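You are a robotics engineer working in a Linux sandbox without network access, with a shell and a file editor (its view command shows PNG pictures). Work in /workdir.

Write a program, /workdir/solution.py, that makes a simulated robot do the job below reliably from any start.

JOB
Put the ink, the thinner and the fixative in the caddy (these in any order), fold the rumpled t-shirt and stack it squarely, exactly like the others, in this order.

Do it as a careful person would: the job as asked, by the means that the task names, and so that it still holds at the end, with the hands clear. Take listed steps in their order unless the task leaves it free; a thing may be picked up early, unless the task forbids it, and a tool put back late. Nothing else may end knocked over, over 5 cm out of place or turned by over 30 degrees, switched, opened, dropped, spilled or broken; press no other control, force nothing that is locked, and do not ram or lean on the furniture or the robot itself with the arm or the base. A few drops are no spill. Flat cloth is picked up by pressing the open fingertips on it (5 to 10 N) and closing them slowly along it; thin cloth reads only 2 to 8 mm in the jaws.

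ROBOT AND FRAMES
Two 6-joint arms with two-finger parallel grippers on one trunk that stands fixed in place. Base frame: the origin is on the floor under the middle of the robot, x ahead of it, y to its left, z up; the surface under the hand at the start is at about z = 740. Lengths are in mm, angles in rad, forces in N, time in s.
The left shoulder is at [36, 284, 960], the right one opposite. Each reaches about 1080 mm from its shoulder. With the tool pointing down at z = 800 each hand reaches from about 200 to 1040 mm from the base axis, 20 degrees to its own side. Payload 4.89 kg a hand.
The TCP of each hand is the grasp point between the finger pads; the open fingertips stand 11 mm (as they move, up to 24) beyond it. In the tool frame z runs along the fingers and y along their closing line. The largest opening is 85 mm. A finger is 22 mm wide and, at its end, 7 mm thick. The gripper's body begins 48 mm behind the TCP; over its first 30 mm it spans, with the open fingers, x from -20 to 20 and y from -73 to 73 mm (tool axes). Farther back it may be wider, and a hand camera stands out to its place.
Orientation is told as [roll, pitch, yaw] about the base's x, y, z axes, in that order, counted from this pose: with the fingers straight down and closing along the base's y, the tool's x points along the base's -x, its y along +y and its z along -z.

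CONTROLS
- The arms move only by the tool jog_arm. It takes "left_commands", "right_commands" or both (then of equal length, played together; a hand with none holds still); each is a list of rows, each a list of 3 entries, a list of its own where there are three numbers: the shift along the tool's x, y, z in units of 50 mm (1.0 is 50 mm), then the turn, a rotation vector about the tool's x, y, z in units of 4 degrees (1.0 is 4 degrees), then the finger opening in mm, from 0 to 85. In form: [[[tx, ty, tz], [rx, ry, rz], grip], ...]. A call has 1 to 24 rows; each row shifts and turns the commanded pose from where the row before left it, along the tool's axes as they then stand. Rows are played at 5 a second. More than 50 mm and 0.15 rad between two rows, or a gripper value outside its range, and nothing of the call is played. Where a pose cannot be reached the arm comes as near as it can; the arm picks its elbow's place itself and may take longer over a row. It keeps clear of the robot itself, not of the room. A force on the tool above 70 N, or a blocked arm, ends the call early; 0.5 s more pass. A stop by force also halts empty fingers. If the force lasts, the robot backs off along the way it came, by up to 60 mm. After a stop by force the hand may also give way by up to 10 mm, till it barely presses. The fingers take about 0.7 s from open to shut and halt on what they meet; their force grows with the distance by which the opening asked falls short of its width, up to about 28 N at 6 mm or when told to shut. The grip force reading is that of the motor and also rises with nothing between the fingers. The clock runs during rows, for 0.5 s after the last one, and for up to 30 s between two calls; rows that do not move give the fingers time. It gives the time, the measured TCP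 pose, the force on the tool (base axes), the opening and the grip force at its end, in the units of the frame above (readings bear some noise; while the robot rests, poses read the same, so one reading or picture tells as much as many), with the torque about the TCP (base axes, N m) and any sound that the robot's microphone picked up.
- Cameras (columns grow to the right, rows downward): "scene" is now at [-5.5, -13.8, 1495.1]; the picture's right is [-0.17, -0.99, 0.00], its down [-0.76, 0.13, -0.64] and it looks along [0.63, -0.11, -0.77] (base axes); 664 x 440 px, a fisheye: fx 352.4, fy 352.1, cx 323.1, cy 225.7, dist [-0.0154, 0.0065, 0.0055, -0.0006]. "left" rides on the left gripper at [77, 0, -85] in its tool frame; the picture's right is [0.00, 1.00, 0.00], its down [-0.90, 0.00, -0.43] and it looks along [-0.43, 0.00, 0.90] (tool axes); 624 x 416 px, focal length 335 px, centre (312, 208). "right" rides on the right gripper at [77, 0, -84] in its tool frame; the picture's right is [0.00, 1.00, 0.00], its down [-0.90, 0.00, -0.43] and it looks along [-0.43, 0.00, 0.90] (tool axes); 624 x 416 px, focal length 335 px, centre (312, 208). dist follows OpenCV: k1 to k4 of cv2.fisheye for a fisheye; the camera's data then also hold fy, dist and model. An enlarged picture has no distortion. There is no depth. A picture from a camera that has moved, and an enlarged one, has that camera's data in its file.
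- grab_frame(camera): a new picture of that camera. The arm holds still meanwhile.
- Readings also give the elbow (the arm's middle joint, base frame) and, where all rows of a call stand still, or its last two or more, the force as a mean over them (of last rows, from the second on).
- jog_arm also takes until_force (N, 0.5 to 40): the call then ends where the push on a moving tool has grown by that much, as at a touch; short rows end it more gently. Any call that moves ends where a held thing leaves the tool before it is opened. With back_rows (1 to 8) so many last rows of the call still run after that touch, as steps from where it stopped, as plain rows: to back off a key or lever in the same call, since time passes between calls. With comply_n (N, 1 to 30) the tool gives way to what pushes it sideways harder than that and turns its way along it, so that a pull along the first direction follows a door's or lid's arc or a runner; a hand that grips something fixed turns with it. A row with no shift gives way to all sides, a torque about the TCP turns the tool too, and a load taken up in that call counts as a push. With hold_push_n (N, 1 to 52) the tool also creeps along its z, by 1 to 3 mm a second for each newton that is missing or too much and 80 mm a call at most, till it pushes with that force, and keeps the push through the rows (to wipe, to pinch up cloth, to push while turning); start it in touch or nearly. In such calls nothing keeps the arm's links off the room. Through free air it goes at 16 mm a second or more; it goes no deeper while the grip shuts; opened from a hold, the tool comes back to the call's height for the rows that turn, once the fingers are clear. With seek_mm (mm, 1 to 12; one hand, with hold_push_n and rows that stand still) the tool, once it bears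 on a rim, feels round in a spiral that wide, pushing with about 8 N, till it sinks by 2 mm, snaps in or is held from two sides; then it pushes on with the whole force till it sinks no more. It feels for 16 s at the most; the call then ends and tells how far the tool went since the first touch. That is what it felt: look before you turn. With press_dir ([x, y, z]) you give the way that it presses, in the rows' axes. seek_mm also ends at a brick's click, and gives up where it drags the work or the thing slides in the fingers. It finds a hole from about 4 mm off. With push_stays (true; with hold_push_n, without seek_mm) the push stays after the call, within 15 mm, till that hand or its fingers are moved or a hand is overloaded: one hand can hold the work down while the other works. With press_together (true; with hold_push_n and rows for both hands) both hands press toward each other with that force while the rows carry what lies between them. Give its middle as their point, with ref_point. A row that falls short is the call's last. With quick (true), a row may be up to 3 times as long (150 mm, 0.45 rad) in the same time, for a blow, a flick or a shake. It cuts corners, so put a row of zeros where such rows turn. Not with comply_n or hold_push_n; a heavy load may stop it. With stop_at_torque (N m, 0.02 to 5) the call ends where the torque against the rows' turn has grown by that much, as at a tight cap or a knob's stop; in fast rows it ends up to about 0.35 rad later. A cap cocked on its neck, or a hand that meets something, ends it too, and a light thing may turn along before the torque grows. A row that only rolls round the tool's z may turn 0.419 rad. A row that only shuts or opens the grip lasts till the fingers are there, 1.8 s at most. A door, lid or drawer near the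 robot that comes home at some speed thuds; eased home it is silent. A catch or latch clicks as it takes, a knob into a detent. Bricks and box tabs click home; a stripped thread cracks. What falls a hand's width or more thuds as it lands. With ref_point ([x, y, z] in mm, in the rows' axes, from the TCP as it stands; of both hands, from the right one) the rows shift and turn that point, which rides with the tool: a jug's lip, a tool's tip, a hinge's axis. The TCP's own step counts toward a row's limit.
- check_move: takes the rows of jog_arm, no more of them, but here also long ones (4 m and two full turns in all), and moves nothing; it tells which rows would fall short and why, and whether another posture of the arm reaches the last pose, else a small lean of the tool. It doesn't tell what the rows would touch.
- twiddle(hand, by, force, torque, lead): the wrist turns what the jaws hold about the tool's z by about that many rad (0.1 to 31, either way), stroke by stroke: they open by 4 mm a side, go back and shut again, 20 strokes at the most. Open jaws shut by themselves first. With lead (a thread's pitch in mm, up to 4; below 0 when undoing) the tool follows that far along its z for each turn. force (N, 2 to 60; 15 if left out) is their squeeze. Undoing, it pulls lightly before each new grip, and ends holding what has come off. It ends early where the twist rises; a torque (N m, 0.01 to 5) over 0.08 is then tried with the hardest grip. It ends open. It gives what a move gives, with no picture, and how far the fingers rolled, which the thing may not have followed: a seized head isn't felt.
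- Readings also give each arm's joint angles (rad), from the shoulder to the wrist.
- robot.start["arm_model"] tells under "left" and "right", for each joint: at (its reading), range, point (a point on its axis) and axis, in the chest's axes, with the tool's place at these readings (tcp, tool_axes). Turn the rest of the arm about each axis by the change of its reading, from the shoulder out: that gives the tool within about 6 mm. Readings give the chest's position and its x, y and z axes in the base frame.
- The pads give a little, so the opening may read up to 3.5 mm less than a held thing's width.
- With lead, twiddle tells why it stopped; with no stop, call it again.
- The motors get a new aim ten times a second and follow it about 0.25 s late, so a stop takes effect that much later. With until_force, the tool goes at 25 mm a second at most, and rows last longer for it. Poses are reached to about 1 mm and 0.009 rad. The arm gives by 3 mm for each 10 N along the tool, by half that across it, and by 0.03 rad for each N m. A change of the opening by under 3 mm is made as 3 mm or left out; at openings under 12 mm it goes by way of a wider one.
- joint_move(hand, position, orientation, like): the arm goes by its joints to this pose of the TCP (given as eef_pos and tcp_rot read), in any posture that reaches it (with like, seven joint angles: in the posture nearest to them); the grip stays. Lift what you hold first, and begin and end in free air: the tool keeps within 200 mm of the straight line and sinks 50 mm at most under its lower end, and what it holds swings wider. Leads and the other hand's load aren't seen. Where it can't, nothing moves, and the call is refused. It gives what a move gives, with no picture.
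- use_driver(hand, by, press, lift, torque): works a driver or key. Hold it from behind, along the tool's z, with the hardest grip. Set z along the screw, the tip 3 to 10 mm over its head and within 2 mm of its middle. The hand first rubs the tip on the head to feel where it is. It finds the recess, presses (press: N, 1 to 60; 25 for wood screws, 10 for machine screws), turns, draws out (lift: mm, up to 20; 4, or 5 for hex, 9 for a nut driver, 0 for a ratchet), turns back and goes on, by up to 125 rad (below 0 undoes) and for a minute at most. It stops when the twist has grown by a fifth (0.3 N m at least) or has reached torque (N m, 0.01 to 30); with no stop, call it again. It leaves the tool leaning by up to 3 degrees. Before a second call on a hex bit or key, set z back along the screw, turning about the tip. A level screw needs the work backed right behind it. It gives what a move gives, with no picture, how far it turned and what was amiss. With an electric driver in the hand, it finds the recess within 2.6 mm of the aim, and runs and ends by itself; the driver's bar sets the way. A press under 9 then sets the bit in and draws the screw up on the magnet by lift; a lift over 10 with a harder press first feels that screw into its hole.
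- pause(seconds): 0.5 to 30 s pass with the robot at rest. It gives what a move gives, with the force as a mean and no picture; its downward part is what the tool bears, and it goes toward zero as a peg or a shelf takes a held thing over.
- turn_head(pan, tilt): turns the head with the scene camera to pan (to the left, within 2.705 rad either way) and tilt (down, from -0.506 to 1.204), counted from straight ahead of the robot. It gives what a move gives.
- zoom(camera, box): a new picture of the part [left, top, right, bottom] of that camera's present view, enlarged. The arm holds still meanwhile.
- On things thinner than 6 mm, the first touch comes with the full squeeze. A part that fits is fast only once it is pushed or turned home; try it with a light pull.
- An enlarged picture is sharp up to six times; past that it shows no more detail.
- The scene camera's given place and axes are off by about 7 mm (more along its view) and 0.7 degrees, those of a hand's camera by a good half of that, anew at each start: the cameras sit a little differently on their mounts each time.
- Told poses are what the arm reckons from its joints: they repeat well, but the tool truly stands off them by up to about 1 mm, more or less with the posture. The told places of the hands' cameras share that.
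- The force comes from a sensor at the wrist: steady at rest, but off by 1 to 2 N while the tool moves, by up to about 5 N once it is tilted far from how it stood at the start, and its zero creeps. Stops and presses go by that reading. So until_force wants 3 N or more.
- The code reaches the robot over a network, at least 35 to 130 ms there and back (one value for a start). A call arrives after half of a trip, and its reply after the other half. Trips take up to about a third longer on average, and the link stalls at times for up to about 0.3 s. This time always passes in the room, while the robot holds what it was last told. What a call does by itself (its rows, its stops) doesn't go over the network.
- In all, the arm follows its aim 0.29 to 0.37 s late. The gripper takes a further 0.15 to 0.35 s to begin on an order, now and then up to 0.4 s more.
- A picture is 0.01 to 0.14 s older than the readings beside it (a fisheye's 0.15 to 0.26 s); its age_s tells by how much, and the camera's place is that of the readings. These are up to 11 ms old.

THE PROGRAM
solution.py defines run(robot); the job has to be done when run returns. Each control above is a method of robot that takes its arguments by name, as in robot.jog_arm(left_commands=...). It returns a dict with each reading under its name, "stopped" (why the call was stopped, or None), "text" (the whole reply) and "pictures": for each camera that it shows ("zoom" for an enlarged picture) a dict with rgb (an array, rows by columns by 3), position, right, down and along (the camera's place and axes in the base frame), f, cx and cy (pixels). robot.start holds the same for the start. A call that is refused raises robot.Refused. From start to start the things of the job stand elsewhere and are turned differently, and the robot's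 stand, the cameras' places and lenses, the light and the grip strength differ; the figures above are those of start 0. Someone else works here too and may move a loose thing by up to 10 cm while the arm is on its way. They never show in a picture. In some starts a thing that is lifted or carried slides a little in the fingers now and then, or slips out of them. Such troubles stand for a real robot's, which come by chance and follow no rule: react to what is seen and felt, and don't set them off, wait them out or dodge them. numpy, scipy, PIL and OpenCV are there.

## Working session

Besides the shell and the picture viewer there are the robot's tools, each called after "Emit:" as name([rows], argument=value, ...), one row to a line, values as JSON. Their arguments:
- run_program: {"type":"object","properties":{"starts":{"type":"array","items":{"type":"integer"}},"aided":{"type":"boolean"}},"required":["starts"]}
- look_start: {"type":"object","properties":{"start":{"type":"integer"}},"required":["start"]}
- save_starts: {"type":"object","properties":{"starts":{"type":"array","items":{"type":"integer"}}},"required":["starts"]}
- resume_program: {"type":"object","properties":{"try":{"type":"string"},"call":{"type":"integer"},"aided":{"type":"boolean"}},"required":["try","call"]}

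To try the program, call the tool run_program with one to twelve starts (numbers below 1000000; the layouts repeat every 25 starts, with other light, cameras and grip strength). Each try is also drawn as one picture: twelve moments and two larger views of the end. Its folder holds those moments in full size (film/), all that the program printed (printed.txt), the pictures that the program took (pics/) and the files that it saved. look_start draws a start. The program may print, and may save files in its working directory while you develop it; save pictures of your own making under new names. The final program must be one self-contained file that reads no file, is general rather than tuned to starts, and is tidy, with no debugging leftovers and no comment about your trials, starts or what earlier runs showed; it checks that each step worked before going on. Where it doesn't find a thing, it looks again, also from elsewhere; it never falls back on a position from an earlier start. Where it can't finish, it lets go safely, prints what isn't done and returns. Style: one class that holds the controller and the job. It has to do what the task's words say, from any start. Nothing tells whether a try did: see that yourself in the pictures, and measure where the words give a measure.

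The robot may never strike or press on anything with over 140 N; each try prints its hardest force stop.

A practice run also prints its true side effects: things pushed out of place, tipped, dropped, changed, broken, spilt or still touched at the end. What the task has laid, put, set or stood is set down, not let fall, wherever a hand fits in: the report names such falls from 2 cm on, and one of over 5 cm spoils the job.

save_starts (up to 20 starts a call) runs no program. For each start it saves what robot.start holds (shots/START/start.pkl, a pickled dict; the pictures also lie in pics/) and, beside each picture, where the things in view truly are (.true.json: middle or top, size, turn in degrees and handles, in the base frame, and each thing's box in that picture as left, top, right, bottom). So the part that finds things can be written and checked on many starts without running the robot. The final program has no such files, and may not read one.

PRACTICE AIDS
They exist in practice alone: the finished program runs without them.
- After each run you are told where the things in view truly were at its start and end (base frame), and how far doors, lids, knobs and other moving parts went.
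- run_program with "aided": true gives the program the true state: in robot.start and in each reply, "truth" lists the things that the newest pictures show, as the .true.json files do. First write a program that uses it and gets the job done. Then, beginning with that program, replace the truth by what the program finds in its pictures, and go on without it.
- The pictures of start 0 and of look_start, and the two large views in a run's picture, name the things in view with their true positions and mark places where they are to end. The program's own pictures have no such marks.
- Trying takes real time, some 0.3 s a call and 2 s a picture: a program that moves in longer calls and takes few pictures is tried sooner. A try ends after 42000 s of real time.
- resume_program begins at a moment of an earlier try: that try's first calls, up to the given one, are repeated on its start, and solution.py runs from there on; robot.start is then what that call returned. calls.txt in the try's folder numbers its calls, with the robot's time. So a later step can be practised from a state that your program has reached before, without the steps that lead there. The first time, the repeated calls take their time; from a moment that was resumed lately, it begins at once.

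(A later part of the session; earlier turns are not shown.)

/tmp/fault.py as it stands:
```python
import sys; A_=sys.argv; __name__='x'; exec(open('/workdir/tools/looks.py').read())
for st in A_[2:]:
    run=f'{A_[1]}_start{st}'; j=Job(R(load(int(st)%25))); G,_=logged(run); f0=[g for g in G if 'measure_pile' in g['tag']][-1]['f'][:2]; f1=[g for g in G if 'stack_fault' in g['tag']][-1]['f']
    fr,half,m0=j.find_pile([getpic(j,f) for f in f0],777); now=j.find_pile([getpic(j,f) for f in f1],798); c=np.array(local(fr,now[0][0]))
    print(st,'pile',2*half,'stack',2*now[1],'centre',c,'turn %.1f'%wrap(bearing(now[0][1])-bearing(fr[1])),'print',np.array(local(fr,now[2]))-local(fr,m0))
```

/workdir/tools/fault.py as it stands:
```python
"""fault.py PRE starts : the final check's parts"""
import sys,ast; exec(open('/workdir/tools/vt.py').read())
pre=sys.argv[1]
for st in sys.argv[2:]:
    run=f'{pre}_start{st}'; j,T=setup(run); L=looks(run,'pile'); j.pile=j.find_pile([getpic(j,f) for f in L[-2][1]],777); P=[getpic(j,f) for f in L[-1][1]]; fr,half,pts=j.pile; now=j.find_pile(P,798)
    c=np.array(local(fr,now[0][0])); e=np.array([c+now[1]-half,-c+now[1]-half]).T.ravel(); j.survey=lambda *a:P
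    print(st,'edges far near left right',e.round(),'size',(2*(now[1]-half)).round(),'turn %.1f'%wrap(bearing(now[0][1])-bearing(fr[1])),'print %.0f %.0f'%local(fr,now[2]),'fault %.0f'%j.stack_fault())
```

```bash
cd /workdir && cat tools/dev.py; cat tools/fs.py; python3 tools/fs.py 023 b stack 6 1.1; python3 /tmp/fault.py 023 307 310 311 322 330 336 346 348 355 371
```

```text
# ---- development wrapper (logging only)
import inspect, time, traceback, builtins
np.set_printoptions(suppress=True, precision=1, linewidth=250)
LOG = open("log.txt", "w"); T0 = time.time(); CLOCK_CAP, REAL_CAP, ONLY = 900, 8000, None
def say(*a): builtins.print(*a, file=LOG, flush=True)
class Cut(BaseException): pass
SKIP = {"move", "play", "call", "run", "<module>", "fingers", "fold_and_stack", "stow_bottles", "<dictcomp>", "<genexpr>", "wrapped", "f"}
def stack():
    f = inspect.currentframe(); names = []
    while f:
        if f.f_code.co_filename == stack.__code__.co_filename and f.f_code.co_name not in SKIP | {"stack"} - ({"stack"} if "self" in f.f_locals else set()): names.append(f.f_code.co_name)
        f = f.f_back
    names = names[::-1]
    return "/".join(n for i, n in enumerate(names) if i == 0 or names[i - 1] != n)
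class Proxy:
    def __init__(s, robot): s.r, s.start, s.Refused, s.n, s.job, s.clock, s.last, s.npic = robot, robot.start, robot.Refused, 0, None, 0, None, 0
    def __getattr__(s, name):
        def call(**k):
            if s.clock > CLOCK_CAP or time.time() - T0 > REAL_CAP: raise Cut()
            s.n += 1
            try: r = getattr(s.r, name)(**k)
            except s.Refused as e: say(s.n, "REFUSED", name, e); raise
            s.clock = r.get("clock", s.clock)
            if "left_eef_pos" in r and name == "jog_arm":
                keep, s.job.state = s.job.state, r; t = ""
                for h in SIDE:
                    if h + "_commands" in k:
                        t += " | %s %s F%s w%.1f g%.0f" % (h[0], s.job.where(h)[:6].round().astype(int), np.round(r[h + "_contact_force"], 1), r[h + "_gripper_width"], r[h + "_grasp_force"])
                gap = s.job.clearance({h: s.job.where(h) for h in SIDE}); s.job.state = keep
                rows = len(next(v for key, v in k.items() if key.endswith("commands")))
                say(s.n, "t=%.1f r=%d" % (s.clock, time.time() - T0), stack(), "n%d" % rows, t, "gap%d" % gap if gap < 60 else "", "STOP " + r["stopped"] if r.get("stopped") else "", "SOUND " + str(r["sound"]) if r.get("sound") else "", *[l for l in r["text"].split("\n") if "out of reach" in l])
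            elif r.get("pictures"):
                s.npic += 1
                o = [o for o in r.get("truth") or [] if o["name"].startswith("painted")]
                d = {key: o[0].get(key) for key in ("own_corners", "neck", "top_z", "lies_open", "centre", "size", "yaw")} if o else None
                if ONLY: say("   truth", [(o["name"], np.round(o["centre"]), o.get("yaw"), o.get("size")) for o in r.get("truth") or [] if o["name"] in BOTTLE_HUES and "centre" in o])
                say(s.n, "t=%.1f" % s.clock, stack(), "PIC", s.npic, k.get("camera"), str(d).replace(".0", "") if d and d != s.last else ""); s.last = d or s.last; s.shirt = o[0] if o else getattr(s, "__dict__").get("shirt")
            return r
        return call
class Dev(Job):
    def fine(s, tag, frame, a0, a1, z, marks=()):
        a, b = np.arange(a0, a1, 1.0), np.arange(-140, 140, 1.0)
        Q = place(frame, a[:, None, None], b[None, :, None]); Q = np.dstack([Q, np.full(Q.shape[:2], z)]); im = np.zeros(Q.shape, np.float32); best = np.full(Q.shape[:2], 1e9)
        for p in s.seen:
            c, r, _ = s.project(p, Q); ok = cv2.remap(p["free"], c, r, cv2.INTER_NEAREST) > 0; d = np.where(ok, length(Q[..., :2] - p["position"][:2]), 1e9); t = d < best
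            im[t] = cv2.remap(np.float32(p["rgb"]), c, r, cv2.INTER_CUBIC)[t]; best = np.minimum(best, d)
        im = np.ascontiguousarray(np.uint8(np.clip(im * 215 / np.percentile(im, 95), 0, 255)))
        for m in marks: u, v = local(frame, m); cv2.circle(im, (int(v + 140), int(u - a0)), 3, (255, 0, 0), -1)
        if tag.startswith("stack"): cv2.rectangle(im, (int(140 - 94.5), int(-114.5 - a0)), (int(140 + 94.5), int(114.5 - a0)), (0, 255, 0))
        im = np.ascontiguousarray(im[::-1, ::-1]); top = (s.robot.__dict__.get("shirt") or {}).get("top_z")
        cv2.putText(im, "%s top %s" % (tag, top), (3, im.shape[0] - 5), 0, .45, (255, 255, 0)); cv2.imwrite("f%03d_%s.png" % (s.robot.n, tag), im[:, :, ::-1])
    def peek(s, tag):
        ims = [s.robot.grab_frame(camera=h)["pictures"][h]["rgb"] for h in SIDE]
        cv2.imwrite("p%03d_%s.png" % (s.robot.n, tag), np.hstack(ims)[:, :, ::-1])
    def survey(s, *a, **k): s.seen = Job.survey(s, *a, **k); return s.seen
    phase = None
    def fold_hem(s, frame):
        s.fine("strip", frame, -25, 480, TABLE + 10); s.phase = "hem"
        s.goals = ()
        try: r = Job.fold_hem(s, frame)
        finally: s.phase = None; s.fine("packet", frame, -40, 280, TABLE + 20, s.goals)
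        say("   packet", np.ptp(local(r, s.cloth)[0]), [s.edges(r, a) for a in (40, 110, 180)]); return r
    def draw_closer(s, frame):
        n = s.robot.n; r = Job.draw_closer(s, frame); s.frame = r
        if s.robot.n > n: s.fine("slid", r, -25, 480, TABLE + 10)
        return r
    def stack(s, frame):
        s.phase = "stack"
        try: Job.stack(s, frame)
        finally: s.phase = None
    def pinch(s, poses, opening, press):
        Job.pinch(s, poses, opening, press); say("   widths", s.phase, {h: s.width(h) for h in poses})
        if s.phase: pass
    def let_go(s, hands, opening=32):
        if s.phase == "hem": s.goals = [s.where(h)[:2] for h in SIDE]
        if not s.phase: return Job.let_go(s, hands, opening)
        Job.let_go(s, hands, opening)
    def stack_fault(s):
        r = Job.stack_fault(s); s.fine("stack", s.pile[0], -160, 160, 800); builtins.print("fault", round(r)); return r
    def demand(s, errors, limit, complaint): say("   demand", complaint, round(float(np.abs(errors).max())), limit); Job.demand(s, errors, limit, complaint)
    def best_tracks(s, options, *a):
        t, room = s.choose(options, *a); say("   room", round(room), {h: (t[h][0].round(), t[h][-1].round()) for h in t})
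        if room < 3: raise RuntimeError("no room for the hands")
        return t
    def recover(s, e):
        say("!!! SETBACK", e, [f.name for f in traceback.extract_tb(e.__traceback__)]); s.phase = None; return Job.recover(s, e)
for _name in ("fold_place", "flat_frame", "pull_taut", "end_corners", "collar_lane", "collar_offset"):
    def _w(name):
        def wrapped(s, *a, **k):
            r = getattr(Job, name)(s, *a, **k); say("   " + name, str(r).replace("array", "").replace("np.float64", "").replace("np.float32", "").replace(", dtype=float32", "").replace("\n", ""))
            return r
        return wrapped
    setattr(Dev, _name, _w(_name))
CADDIES = [[640, -65], [572, -72], [726, -193], [619, -222], [572, -100], [518, 150], [610, -57], [802, -431], [659, -94], [611, -167], [700, -126], [590, 128], [664, -178], [639, -10], [680, -58], [708, -143], [711, -240], [652, -103], [584, -51], [695, -239], [670, -234], [666, -289], [568, -85], [615, -313], [589, -155]]
def run(robot):
    c = [o["centre"][:2] for o in robot.start.get("truth") or [] if o["name"] == "caddy"]
    if c: say("layout", int(np.argmin(length(np.array(CADDIES) - c[0]))))
    p = Proxy(robot); j = p.job = Dev(p)
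    try: getattr(j, ONLY)() if ONLY else j.run()
    except Cut: print("cut"); say("CUT")
    except Exception: say(traceback.format_exc()); print(traceback.format_exc()[-300:])
    print("end", round(p.clock), round(time.time() - T0)); LOG.close()
"""fs.py PRE OUT tags cols scale [starts]: sheet of the dev wrapper's snapshots"""
import sys,glob,cv2,numpy as np,re
pre,out,tags,cols,scale=sys.argv[1:6]; cols=int(cols); scale=float(scale)
runs=[f'/workdir/runs/{pre}_start{s}' for s in sys.argv[6:]] or sorted(glob.glob(f'/workdir/runs/{pre}_start*'))
ims=[]
for r in runs:
    v=open(r+'/log.txt').readline().split()[-1]
    for t in tags.split(','):
        F=sorted(glob.glob(f'{r}/[fp][0-9][0-9][0-9]_{t}.png'))
        for f in F[-1:]:
            im=cv2.imread(f); im=cv2.resize(im,None,fx=scale,fy=scale,interpolation=cv2.INTER_AREA if scale<1 else cv2.INTER_CUBIC); cv2.putText(im,r.split('start')[1]+' '+v,(3,14),0,.5,(0,255,255)); ims.append(im)
H,W=max(i.shape[0] for i in ims),max(i.shape[1] for i in ims)
ims=[cv2.copyMakeBorder(i,0,H-i.shape[0],0,W-i.shape[1],0) for i in ims]; ims+=[np.zeros_like(ims[0])]*(-len(ims)%cols)
cv2.imwrite(f'/workdir/view/{out}.png',np.vstack([np.hstack(ims[i:i+cols]) for i in range(0,len(ims),cols)]))
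307 pile [202.5 175.6] stack [214.2 198.9] centre [-4.  -4.3] turn 2.8 print [7.8 8.6]
310 pile [208. 172.] stack [219.2 182.3] centre [5.8 5.4] turn -3.7 print [16.3 -3.8]
311 pile [208. 174.] stack [209.9 165.7] centre [-2.   4.9] turn -1.0 print [2.  2.4]
322 pile [209.1 173.5] stack [211.3 175.7] centre [-5.9  0. ] turn 5.5 print [ 1.2 -4.9]
330 pile [206.1 174.2] stack [207.7 164.4] centre [-3.3  5. ] turn 0.2 print [-0.3 -1.9]
336 pile [208. 174.] stack [218. 178.] centre [9. 6.] turn 0.0 print [17.7  6.7]
346 pile [216.4 173.9] stack [228.6 209. ] centre [ 3.  -7.5] turn 1.3 print [ 10.9 -10.1]
348 pile [215.  173.9] stack [221.  179.7] centre [ 1.  -5.5] turn -2.1 print [ 8.9 -2.3]
355 pile [209.3 174.8] stack [216.  190.9] centre [ -7.6 -15.3] turn -3.4 print [10.1  4. ]
371 pile [216.4 173.9] stack [226.6 202.2] centre [ 6.4 -7.9] turn 2.7 print [19.1  1.2]
```

View /workdir/view/b.png

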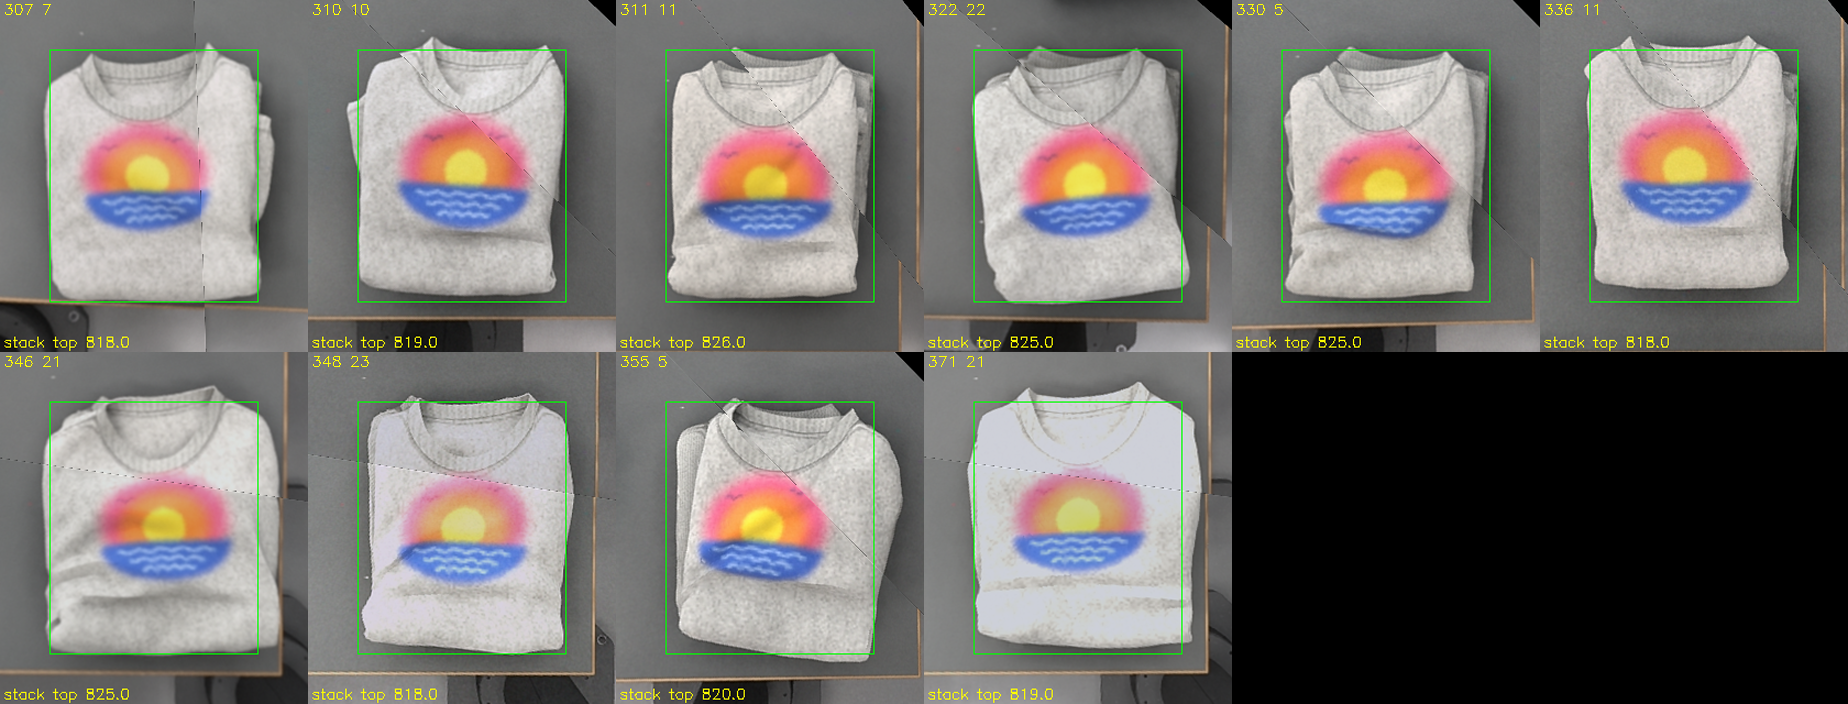

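```bash
cd /workdir && python3 tools/fs.py 022 a stack 6 1.1; python3 tools/fs.py 023 b strip 6 0.9; python3 tools/fs.py 023 c packet 6 1.0; for s in 327 352 346 371 355; do echo == $s; grep -n "SETBACK\|room\|demand\|fold_place" runs/023_start$s/log.txt | cut -c1-220; done | head -150
```

```text
== 327
8:   room 25 {'right': (array([663., -74., 776.,   0.,   0.,   0.,  60.]), array([ 693., -224.,  780.,    0.,    0.,   45.,   60.]))}
24:   room 25 {'right': (array([850., -30., 776.,   0.,   0.,  44.,  60.]), array([ 728., -189.,  780.,    0.,    0.,   44.,   60.]))}
40:   room 25 {'right': (array([737.,  32., 776.,   0.,   0.,  44.,  60.]), array([ 764., -155.,  780.,    0.,    0.,   44.,   60.]))}
58:   fold_place (([606., 168.]), ([ 1. , -0.2]))
65:   room 41 {'right': (array([ 873., -210.,  740.,   -0.,   -0.,   87.,    0.]), array([903., -43., 748.,  -0.,  -0.,  87.,   0.]))}
80:   room 21 {'left': (array([900., -51., 740.,   0.,   0., -48.,   0.]), array([ 998.,  317.,  756.,    0.,    0., -130.,    0.])), 'right': (array([ 913., -364.,  740.,    0.,    0.,  -88.,    0.]), array([998., -93.,
102:   room 55 {'left': (array([726., 260., 740.,   0.,   0., -89.,   0.]), array([1041.,  239.,  756.,    0.,    0., -100.,    0.])), 'right': (array([730., -29., 740.,   0.,   0., -89.,   0.]), array([ 991.,  -47.,  75
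125:   room 37 {'left': (array([979., -43., 740.,   0.,  -0., -10.,   0.]), array([996.,  55., 763.,  -6., -34., -10.,   0.]))}
140:   room 25 {'left': (array([730., -58., 740.,   0.,  -0., -10.,   0.]), array([729., 175., 763.,   0., -35., -10.,   0.]))}
156:   demand the first side is rolled up 6 30
158:   room 34 {'left': (array([1034.,  233.,  740.,    0.,    0.,  -10.,    0.]), array([1020.,  154.,  763.,    6.,   34.,  -10.,    0.]))}
173:   room 48 {'left': (array([814., 342., 740.,   0.,   0., -10.,   0.]), array([748., 127., 763.,  10.,  33., -10.,   0.]))}
189:   demand the strip is not as wide as the pile 1 24
190:   demand the sides aren't folded straight 93 122.0
192:   demand the collar is off the middle 0 22
194:   room 44 {'left': (array([671., 161., 740.,   0.,   0.,  -9.,   0.]), array([642., 165., 740.,   0.,   0.,  -9.,   0.]))}
206:   demand the strip is not as wide as the pile 5 24
207:   demand the sides aren't folded straight 92 122.0
209:   demand the collar is off the middle 0 22
211:   room -25 {'left': (array([1052.,  163.,  740.,   -3.,  -14.,  -42.,    0.]), array([ 664.,  225.,  776.,   33.,  -19., -158.,    0.])), 'right': (array([1027.,   40.,  740.,    3.,   14.,   38.,    0.]), array([64
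212:!!! SETBACK no room for the hands ['fold_and_stack', 'fold_hem', 'fold_hem', 'grasp', 'best_tracks']
213:   fold_place (([606., 168.]), ([ 1. , -0.2]))
222:   room 41 {'left': (array([1052.,  167.,  740.,    0.,   -0.,    3.,    0.]), array([885., 196., 748.,   0.,  -0.,  13.,   0.]))}
238:   room 20 {'left': (array([947.,  83., 740.,   0.,   0.,  -3.,   0.]), array([1041.,  239.,  756.,    0.,    0.,   80.,    0.])), 'right': (array([624., 102., 740.,   0.,   0.,  -3.,   0.]), array([991., -47., 756.,
259:   room 39 {'left': (array([1070.,  245.,  740.,    0.,   -0.,    9.,    0.]), array([903., 275., 748.,   0.,  -0.,  59.,   0.]))}
275:   room 41 {'left': (array([ 857.,  361.,  740.,    0.,    0., -114.,    0.]), array([1041.,  239.,  756.,    0.,    0., -100.,    0.])), 'right': (array([721.,  59., 740.,   0.,   0.,  66.,   0.]), array([991., -47.
296:   room 46 {'left': (array([1002.,  285.,  740.,   14.,   -2.,   -7.,    0.]), array([1041.,  239.,  756.,    2.,   14.,   80.,    0.])), 'right': (array([709., 321., 740., -14.,   2.,  63.,   0.]), array([991., -47.
320:   room 42 {'left': (array([1000.,  -44.,  740.,   20.,   -1., -184.,    0.]), array([1008.,   69.,  756.,   20.,   -1., -184.,    0.]))}
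335:   room 45 {'left': (array([726., -29., 740.,   0.,  -0.,  -4.,   0.]), array([758.,  98., 763.,  -9., -34.,  -4.,   0.]))}
351:   demand the first side is rolled up 46 30
352:!!! SETBACK the first side is rolled up ['fold_and_stack', 'fold_sides', 'demand', 'demand']
353:   fold_place (([606., 168.]), ([ 1. , -0.2]))
363:   room 23 {'left': (array([ 780.,  341.,  740.,    0.,    0., -116.,    0.]), array([1041.,  239.,  756.,    0.,    0., -100.,    0.])), 'right': (array([653.,  78., 740.,   0.,   0.,  64.,   0.]), array([991., -47.
384:   room 20 {'left': (array([1064.,  240.,  740.,    0.,    0.,  -10.,    0.]), array([1041.,  239.,  756.,    0.,    0.,   75.,    0.])), 'right': (array([754., 323., 740.,   0.,   0.,  30.,   0.]), array([991., -47.
407:   room -16 {'left': (array([994., -71., 740., -24.,   4., -20.,   0.]), array([1041.,  239.,  756.,   -4.,  -24.,   90.,    0.])), 'right': (array([756., -31., 740.,  24.,  -4., -20.,   0.]), array([991., -47., 756.
408:!!! SETBACK no room for the hands ['flatten', 'lay_again', 'spread', 'grasp', 'best_tracks']
416:   room 34 {'left': (array([756., -31., 740.,  12.,  -2., -10.,   0.]), array([1041.,  239.,  756.,   -2.,  -12., -100.,    0.])), 'right': (array([993., -72., 740., -12.,   2.,  15.,   0.]), array([ 991.,  -47.,  75
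438:   room 24 {'left': (array([ 741.,  279.,  740.,    0.,    0., -100.,    0.]), array([998., 317., 756.,   0.,   0., -90.,   0.])), 'right': (array([690.,  -9., 740.,   0.,   0.,  80.,   0.]), array([998., -93., 756.,
459:   room 30 {'left': (array([680., 250., 740.,   0.,   0., -87.,   0.]), array([1041.,  239.,  756.,    0.,    0., -100.,    0.])), 'right': (array([696., -48., 740.,   0.,   0.,  93.,   0.]), array([991., -47., 756.,
480:   room 44 {'right': (array([1006.,  -42.,  740.,    0.,   -0.,    4.,    0.]), array([836., -42., 748.,   0.,  -0., -96.,   0.]))}
496:   room 55 {'left': (array([1029.,  166.,  740.,    0.,    0.,    5.,    0.]), array([1041.,  239.,  756.,    0.,    0.,  125.,    0.])), 'right': (array([ 847.,  -49.,  740.,    0.,    0., -130.,    0.]), array([ 99
518:   room 42 {'right': (array([1010.,  -45.,  740.,    0.,   -0.,    7.,    0.]), array([840., -45., 748.,   0.,  -0., -93.,   0.]))}
== 352
7:   room 25 {'right': (array([661., -77., 776.,   0.,   0.,  43.,  60.]), array([ 693., -226.,  780.,    0.,    0.,   43.,   60.]))}
23:   room 25 {'right': (array([846., -32., 776.,   0.,   0.,  43.,  60.]), array([ 729., -192.,  780.,    0.,    0.,   43.,   60.]))}
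39:   room 25 {'right': (array([735.,  32., 776.,   0.,   0.,  44.,  60.]), array([ 765., -158.,  780.,    0.,    0.,   44.,   60.]))}
57:   fold_place (([620., 252.]), ([ 0.9, -0.3]))
64:   room 43 {'right': (array([ 875., -216.,  740.,   -0.,   -0.,   86.,    0.]), array([905., -49., 748.,  -0.,  -0.,  86.,   0.]))}
79:   room 20 {'left': (array([909., -55., 740.,   0.,   0., -38.,   0.]), array([ 998.,  317.,  756.,    0.,    0., -140.,    0.])), 'right': (array([ 918., -352.,  740.,    0.,    0.,  -88.,    0.]), array([998., -93.,
101:   room 36 {'left': (array([728., 271., 740.,   0.,   0., -91.,   0.]), array([1061.,  246.,  756.,    0.,    0., -110.,    0.])), 'right': (array([722., -20., 740.,   0.,   0.,  89.,   0.]), array([961., -27., 756.,
124:   room 48 {'left': (array([949., -22., 740.,   0.,  -0., -20.,   0.]), array([982.,  71., 763., -12., -33., -20.,   0.]))}
139:   room 40 {'left': (array([703.,   4., 740.,   0.,  -0., -20.,   0.]), array([749., 190., 763.,  -8., -34., -20.,   0.]))}
155:   demand the first side is rolled up 6 30
157:   room 38 {'left': (array([1054.,  241.,  740.,    9.,   -4.,  -21.,    0.]), array([1012.,  132.,  763.,   22.,   29.,  -21.,    0.]))}
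172:   room 43 {'left': (array([869., 379., 740.,   0.,   0., -21.,   0.]), array([732., 161., 763.,  19.,  30., -21.,   0.]))}
188:   demand the strip is not as wide as the pile 11 24
189:   demand the sides aren't folded straight 99 122.0
191:   demand the collar is off the middle 22 22
193:   room 60 {'left': (array([679., 229., 740.,   0.,   0., -19.,   0.]), array([622., 248., 740.,   0.,   0., -19.,   0.]))}
205:   demand the strip is not as wide as the pile 9 24
206:   demand the sides aren't folded straight 99 122.0
208:   demand the collar is off the middle 32 22
209:!!! SETBACK the collar is off the middle ['fold_and_stack', 'fold_hem', 'fold_hem', 'draw_closer', 'draw_closer', 'strip_frame', 'demand', 'demand']
210:   fold_place (([620., 252.]), ([ 0.9, -0.3]))
219:   room 12 {'left': (array([1029.,  162.,  740.,   14.,   -2.,   -7.,    0.]), array([998., 317., 756.,   0.,  14.,  90.,   0.])), 'right': (array([594., 217., 740., -14.,   2.,  -7.,   0.]), array([998., -93., 756.,
240:   room 56 {'left': (array([815., 257., 740.,   0.,   0., -62.,   0.]), array([998., 317., 756.,   0.,   0., -90.,   0.])), 'right': (array([1008., -100.,  740.,    0.,    0.,   -2.,    0.]), array([ 998.,  -93.,  75
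261:   room 56 {'left': (array([1001.,  312.,  740.,    0.,    0.,   14.,    0.]), array([1061.,  246.,  756.,    0.,    0.,   70.,    0.])), 'right': (array([731., 245., 740.,   0.,   0.,  14.,   0.]), array([961., -27.
282:   room 20 {'left': (array([656.,  76., 740.,   0.,   0., -18.,   0.]), array([998., 317., 756.,   0.,   0., -90.,   0.])), 'right': (array([985., -29., 740.,   0.,   0.,   2.,   0.]), array([ 998.,  -93.,  756.,    
303:   room 51 {'right': (array([1005.,  -66.,  740.,    0.,   -0.,    2.,    0.]), array([858.,  19., 748.,   0.,  -0., -98.,   0.]))}
318:   room 24 {'left': (array([1013.,  285.,  740.,    0.,    0.,   25.,    0.]), array([998., 317., 756.,   0.,   0., 115.,   0.])), 'right': (array([707., -83., 740.,   0.,   0., -90.,   0.]), array([ 998.,  -93.,  75
338:   room 41 {'left': (array([1011.,  335.,  740.,    0.,    0., -147.,    0.]), array([998., 317., 756.,   0.,   0., -75.,   0.])), 'right': (array([735.,  30., 740.,   0.,   0.,  48.,   0.]), array([998., -93., 756.,
359:   room 33 {'left': (array([688., 243., 740.,   0.,   0., -88.,   0.]), array([1061.,  246.,  756.,    0.,    0., -110.,    0.])), 'right': (array([699., -43., 740.,   0.,   0.,  92.,   0.]), array([961., -27., 756.,
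382:   room 50 {'left': (array([941., -18., 740.,   0.,  -0., -26.,   0.]), array([982.,  69., 763., -15., -32., -26.,   0.]))}
397:   room 36 {'left': (array([702.,  21., 740.,   0.,  -0., -26.,   0.]), array([784., 239., 763., -12., -33., -26.,   0.]))}
413:   demand the first side is rolled up 13 30
415:   room 41 {'left': (array([1061.,  230.,  740.,   14.,   -6.,  -25.,    0.]), array([1031.,  165.,  763.,   28.,   25.,  -25.,    0.]))}
430:   room 49 {'left': (array([841., 407., 740.,   0.,   0., -25.,   0.]), array([737., 231., 763.,  18.,  30., -25.,   0.]))}
446:   demand the strip is not as wide as the pile 4 24
447:   demand the sides aren't folded straight 102 122.0
449:   demand the collar is off the middle 2 22
451:   room 60 {'left': (array([699., 262., 740.,   0.,   0., -25.,   0.]), array([671., 274., 740.,   0.,   0., -25.,   0.]))}
463:   demand the strip is not as wide as the pile 2 24
464:   demand the sides aren't folded straight 97 122.0
466:   demand the collar is off the middle 6 22
468:   room 0 {'left': (array([1073.,  150.,  740.,   -6.,  -12.,  -32.,    0.]), array([713., 322., 776.,  26., -28., -29.,   0.])), 'right': (array([1017.,   41.,  740.,    6.,   12.,   38.,    0.]), array([662., 211.,
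469:!!! SETBACK no room for the hands ['fold_and_stack', 'fold_hem', 'fold_hem', 'grasp', 'best_tracks']
470:   fold_place (([620., 252.]), ([ 0.9, -0.3]))
479:   room 22 {'left': (array([1070.,  151.,  740.,    0.,   -0.,   -9.,    0.]), array([903., 181., 748.,   0.,  -0.,  -9.,   0.]))}
495:   room -27 {'left': (array([923.,  93., 740.,   0.,   0., -23.,   0.]), array([1061.,  246.,  756.,    0.,    0.,   70.,    0.])), 'right': (array([646., 210., 740.,   0.,   0., -23.,   0.]), array([961., -27., 756.
496:!!! SETBACK no room for the hands ['flatten', 'lay_again', 'spread', 'grasp', 'best_tracks']
504:   room 51 {'left': (array([646., 212., 740.,   0.,   0., -22.,   0.]), array([1061.,  246.,  756.,    0.,    0., -110.,    0.])), 'right': (array([928.,  95., 740.,   0.,   0.,  13.,   0.]), array([ 961.,  -27.,  75
526:   room 56 {'left': (array([ 860.,  294.,  740.,    0.,    0., -103.,    0.]), array([998., 317., 756.,   0.,   0., -90.,   0.])), 'right': (array([ 789.,  -21.,  740.,    0.,    0., -103.,    0.]), array([998., -93.
547:   room 3 {'left': (array([621., 138., 740.,   0.,   0., -50.,   0.]), array([1061.,  246.,  756.,    0.,    0., -110.,    0.])), 'right': (array([ 826., -108.,  740.,    0.,    0.,   90.,    0.]), array([961., -27.,
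== 346
8:   room 25 {'right': (array([ 712., -136.,  776.,    0.,    0.,   74.,   60.]), array([ 649., -339.,  780.,    0.,    0.,   74.,   60.]))}
24:   room 25 {'right': (array([886., -86., 776.,   0.,   0.,  75.,  60.]), array([ 664., -290.,  780.,    0.,    0.,   75.,   60.]))}
40:   room 25 {'right': (array([737.,  49., 776.,   0.,   0.,  75.,  60.]), array([ 676., -242.,  780.,    0.,    0.,   75.,   60.]))}
58:   fold_place (([592., 112.]), ([ 1. , -0.2]))
65:   room 44 {'right': (array([ 883., -239.,  740.,    0.,   -0.,   90.,    0.]), array([ 753., -130.,  748.,    0.,   -0.,   90.,    0.]))}
80:   room 48 {'left': (array([ 755., -132.,  740.,    0.,    0.,  -51.,    0.]), array([984., 205., 756.,   0.,   0., -90.,   0.])), 'right': (array([ 937., -353.,  740.,    0.,    0.,  -51.,    0.]), array([ 984., -205
102:   room 29 {'left': (array([722., 192., 740.,   0.,   0., -93.,   0.]), array([1027.,  183.,  756.,    0.,    0., -100.,    0.])), 'right': (array([ 708., -103.,  740.,    0.,    0.,   87.,    0.]), array([ 977., -10
124:   room 29 {'left': (array([ 954., -102.,  740.,   15.,   -2.,   -8.,    0.]), array([967.,  -1., 763.,  10., -37.,  -8.,   0.]))}
139:   room 49 {'left': (array([ 720., -109.,  740.,    0.,   -0.,   -8.,    0.]), array([720.,  76., 763.,   0., -35.,  -8.,   0.]))}
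155:   demand the first side is rolled up 4 30
157:   room 42 {'left': (array([994., 183., 740.,   0.,   0.,  -7.,   0.]), array([981.,  81., 763.,   5.,  35.,  -7.,   0.]))}
172:   room 49 {'left': (array([785., 275., 740.,   0.,   0.,  -7.,   0.]), array([710.,  38., 763.,  11.,  33.,  -7.,   0.]))}
188:   demand the strip is not as wide as the pile 7 24
189:   demand the sides aren't folded straight 100 122.0
191:   demand the collar is off the middle 2 22
193:   room 60 {'left': (array([635.,  90., 740.,   0.,   0.,  -7.,   0.]), array([606.,  94., 740.,   0.,   0.,  -7.,   0.]))}
205:   demand the strip is not as wide as the pile 3 24
206:   demand the sides aren't folded straight 100 122.0
208:   demand the collar is off the middle 0 22
210:   room 30 {'left': (array([1026.,  113.,  740.,   -3.,  -22.,  -64.,    0.]), array([ 635.,  160.,  769.,   -2.,  -22., -131.,    0.])), 'right': (array([1005.,  -26.,  740.,    3.,   22.,   61.,    0.]), array([620
224:!!! SETBACK the cloth slipped out ['fold_and_stack', 'fold_hem', 'fold_hem', 'carry']
227:   fold_place (([592., 112.]), ([ 1. , -0.2]))
234:   room 44 {'left': (array([ 821.,  151.,  740.,    0.,    0., -143.,    0.]), array([984., 205., 756.,   0.,   0., -90.,   0.])), 'right': (array([622.,  -1., 740.,   0.,   0.,  37.,   0.]), array([ 984., -205.,  75
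254:   room 59 {'left': (array([848.,  55., 740.,   0.,   0., -52.,   0.]), array([984., 205., 756.,   0.,   0., -90.,   0.])), 'right': (array([ 993., -129.,  740.,    0.,    0.,   -7.,    0.]), array([ 984., -205.,  75
282:   room 54 {'right': (array([ 999., -128.,  740.,    0.,    0.,    1.,    0.]), array([998., -63., 760.,   0., -18.,   1.,   0.]))}
297:   room 19 {'left': (array([ 749., -197.,  740.,    0.,    0., -179.,    0.]), array([ 747.,  -13.,  763.,    0.,  -35., -179.,    0.]))}
313:   demand the first side is rolled up 4 30
315:   room 43 {'left': (array([1000.,  123.,  740.,    0.,    0.,   -1.,    0.]), array([999.,  29., 760.,   0.,  18.,  -1.,   0.]))}
330:   room 49 {'left': (array([715., 168., 740.,   0.,   0.,  -1.,   0.]), array([720.,   9., 763.,  -1.,  35.,  -1.,   0.]))}
346:   demand the strip is not as wide as the pile 21 24
347:   demand the sides aren't folded straight 112 122.0
349:   demand the collar is off the middle 10 22
352:   room 30 {'left': (array([1026.,   52.,  740.,    2.,  -30.,  119.,    0.]), array([664.,  51., 769.,  -1., -30.,  63.,   0.])), 'right': (array([1034.,  -74.,  740.,   -2.,   30., -116.,    0.]), array([660., -75.
367:   demand the packet is not as long as the pile 0 23
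368:   demand the hem isn't folded straight 113 119.0
377:   room 60 {'left': (array([814.,  85., 740.,   1., -18., -86.,   0.]), array([ 500.,   23.,  808.,  -13.,  -13., -134.,    0.])), 'right': (array([826., -86., 740.,  -1.,  18.,  94.,   0.]), array([ 381., -100.,  80
== 371
8:   room 25 {'right': (array([ 711., -139.,  776.,    0.,    0.,   75.,   60.]), array([ 649., -341.,  780.,    0.,    0.,   75.,   60.]))}
24:   room 25 {'right': (array([886., -89., 776.,   0.,   0.,  75.,  60.]), array([ 663., -293.,  780.,    0.,    0.,   75.,   60.]))}
40:   room 25 {'right': (array([738.,  49., 776.,   0.,   0.,  75.,  60.]), array([ 675., -245.,  780.,    0.,    0.,   75.,   60.]))}
58:   fold_place (([578., 112.]), ([ 1. , -0.2]))
65:   room 44 {'right': (array([ 882., -242.,  740.,    0.,   -0.,   90.,    0.]), array([ 752., -133.,  748.,    0.,   -0.,   90.,    0.]))}
80:   room 40 {'left': (array([ 743., -138.,  740.,    0.,    0.,  -49.,    0.]), array([970., 191., 756.,   0.,   0., -90.,   0.])), 'right': (array([ 935., -357.,  740.,    0.,    0.,  -49.,    0.]), array([ 970., -219
102:   room 29 {'left': (array([737., 184., 740.,   0.,   0., -96.,   0.]), array([1013.,  183.,  756.,    0.,    0., -100.,    0.])), 'right': (array([ 708., -104.,  740.,    0.,    0.,   84.,    0.]), array([ 963., -10
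124:   room 48 {'right': (array([964., -96., 740.,   0.,  -0., 170.,   0.]), array([981.,   6., 763.,  -6., -35., 170.,   0.]))}
139:   room 47 {'left': (array([ 716., -117.,  740.,    0.,   -0.,  -10.,    0.]), array([724.,  85., 763.,  -2., -35., -10.,   0.]))}
155:   demand the first side is rolled up 6 30
157:   room 35 {'left': (array([1010.,  191.,  740.,    0.,    0.,   -7.,    0.]), array([999., 105., 763.,   4.,  35.,  -7.,   0.]))}
172:   room 49 {'left': (array([799., 303., 740.,   0.,   0.,  -7.,   0.]), array([726.,  53., 763.,  10.,  34.,  -7.,   0.]))}
188:   demand the strip is not as wide as the pile 18 24
189:   demand the sides aren't folded straight 105 122.0
191:   demand the collar is off the middle 12 22
193:   room 60 {'left': (array([653., 109., 740.,   0.,   0.,  -7.,   0.]), array([623., 113., 740.,   0.,   0.,  -7.,   0.]))}
205:   demand the strip is not as wide as the pile 14 24
206:   demand the sides aren't folded straight 102 122.0
```

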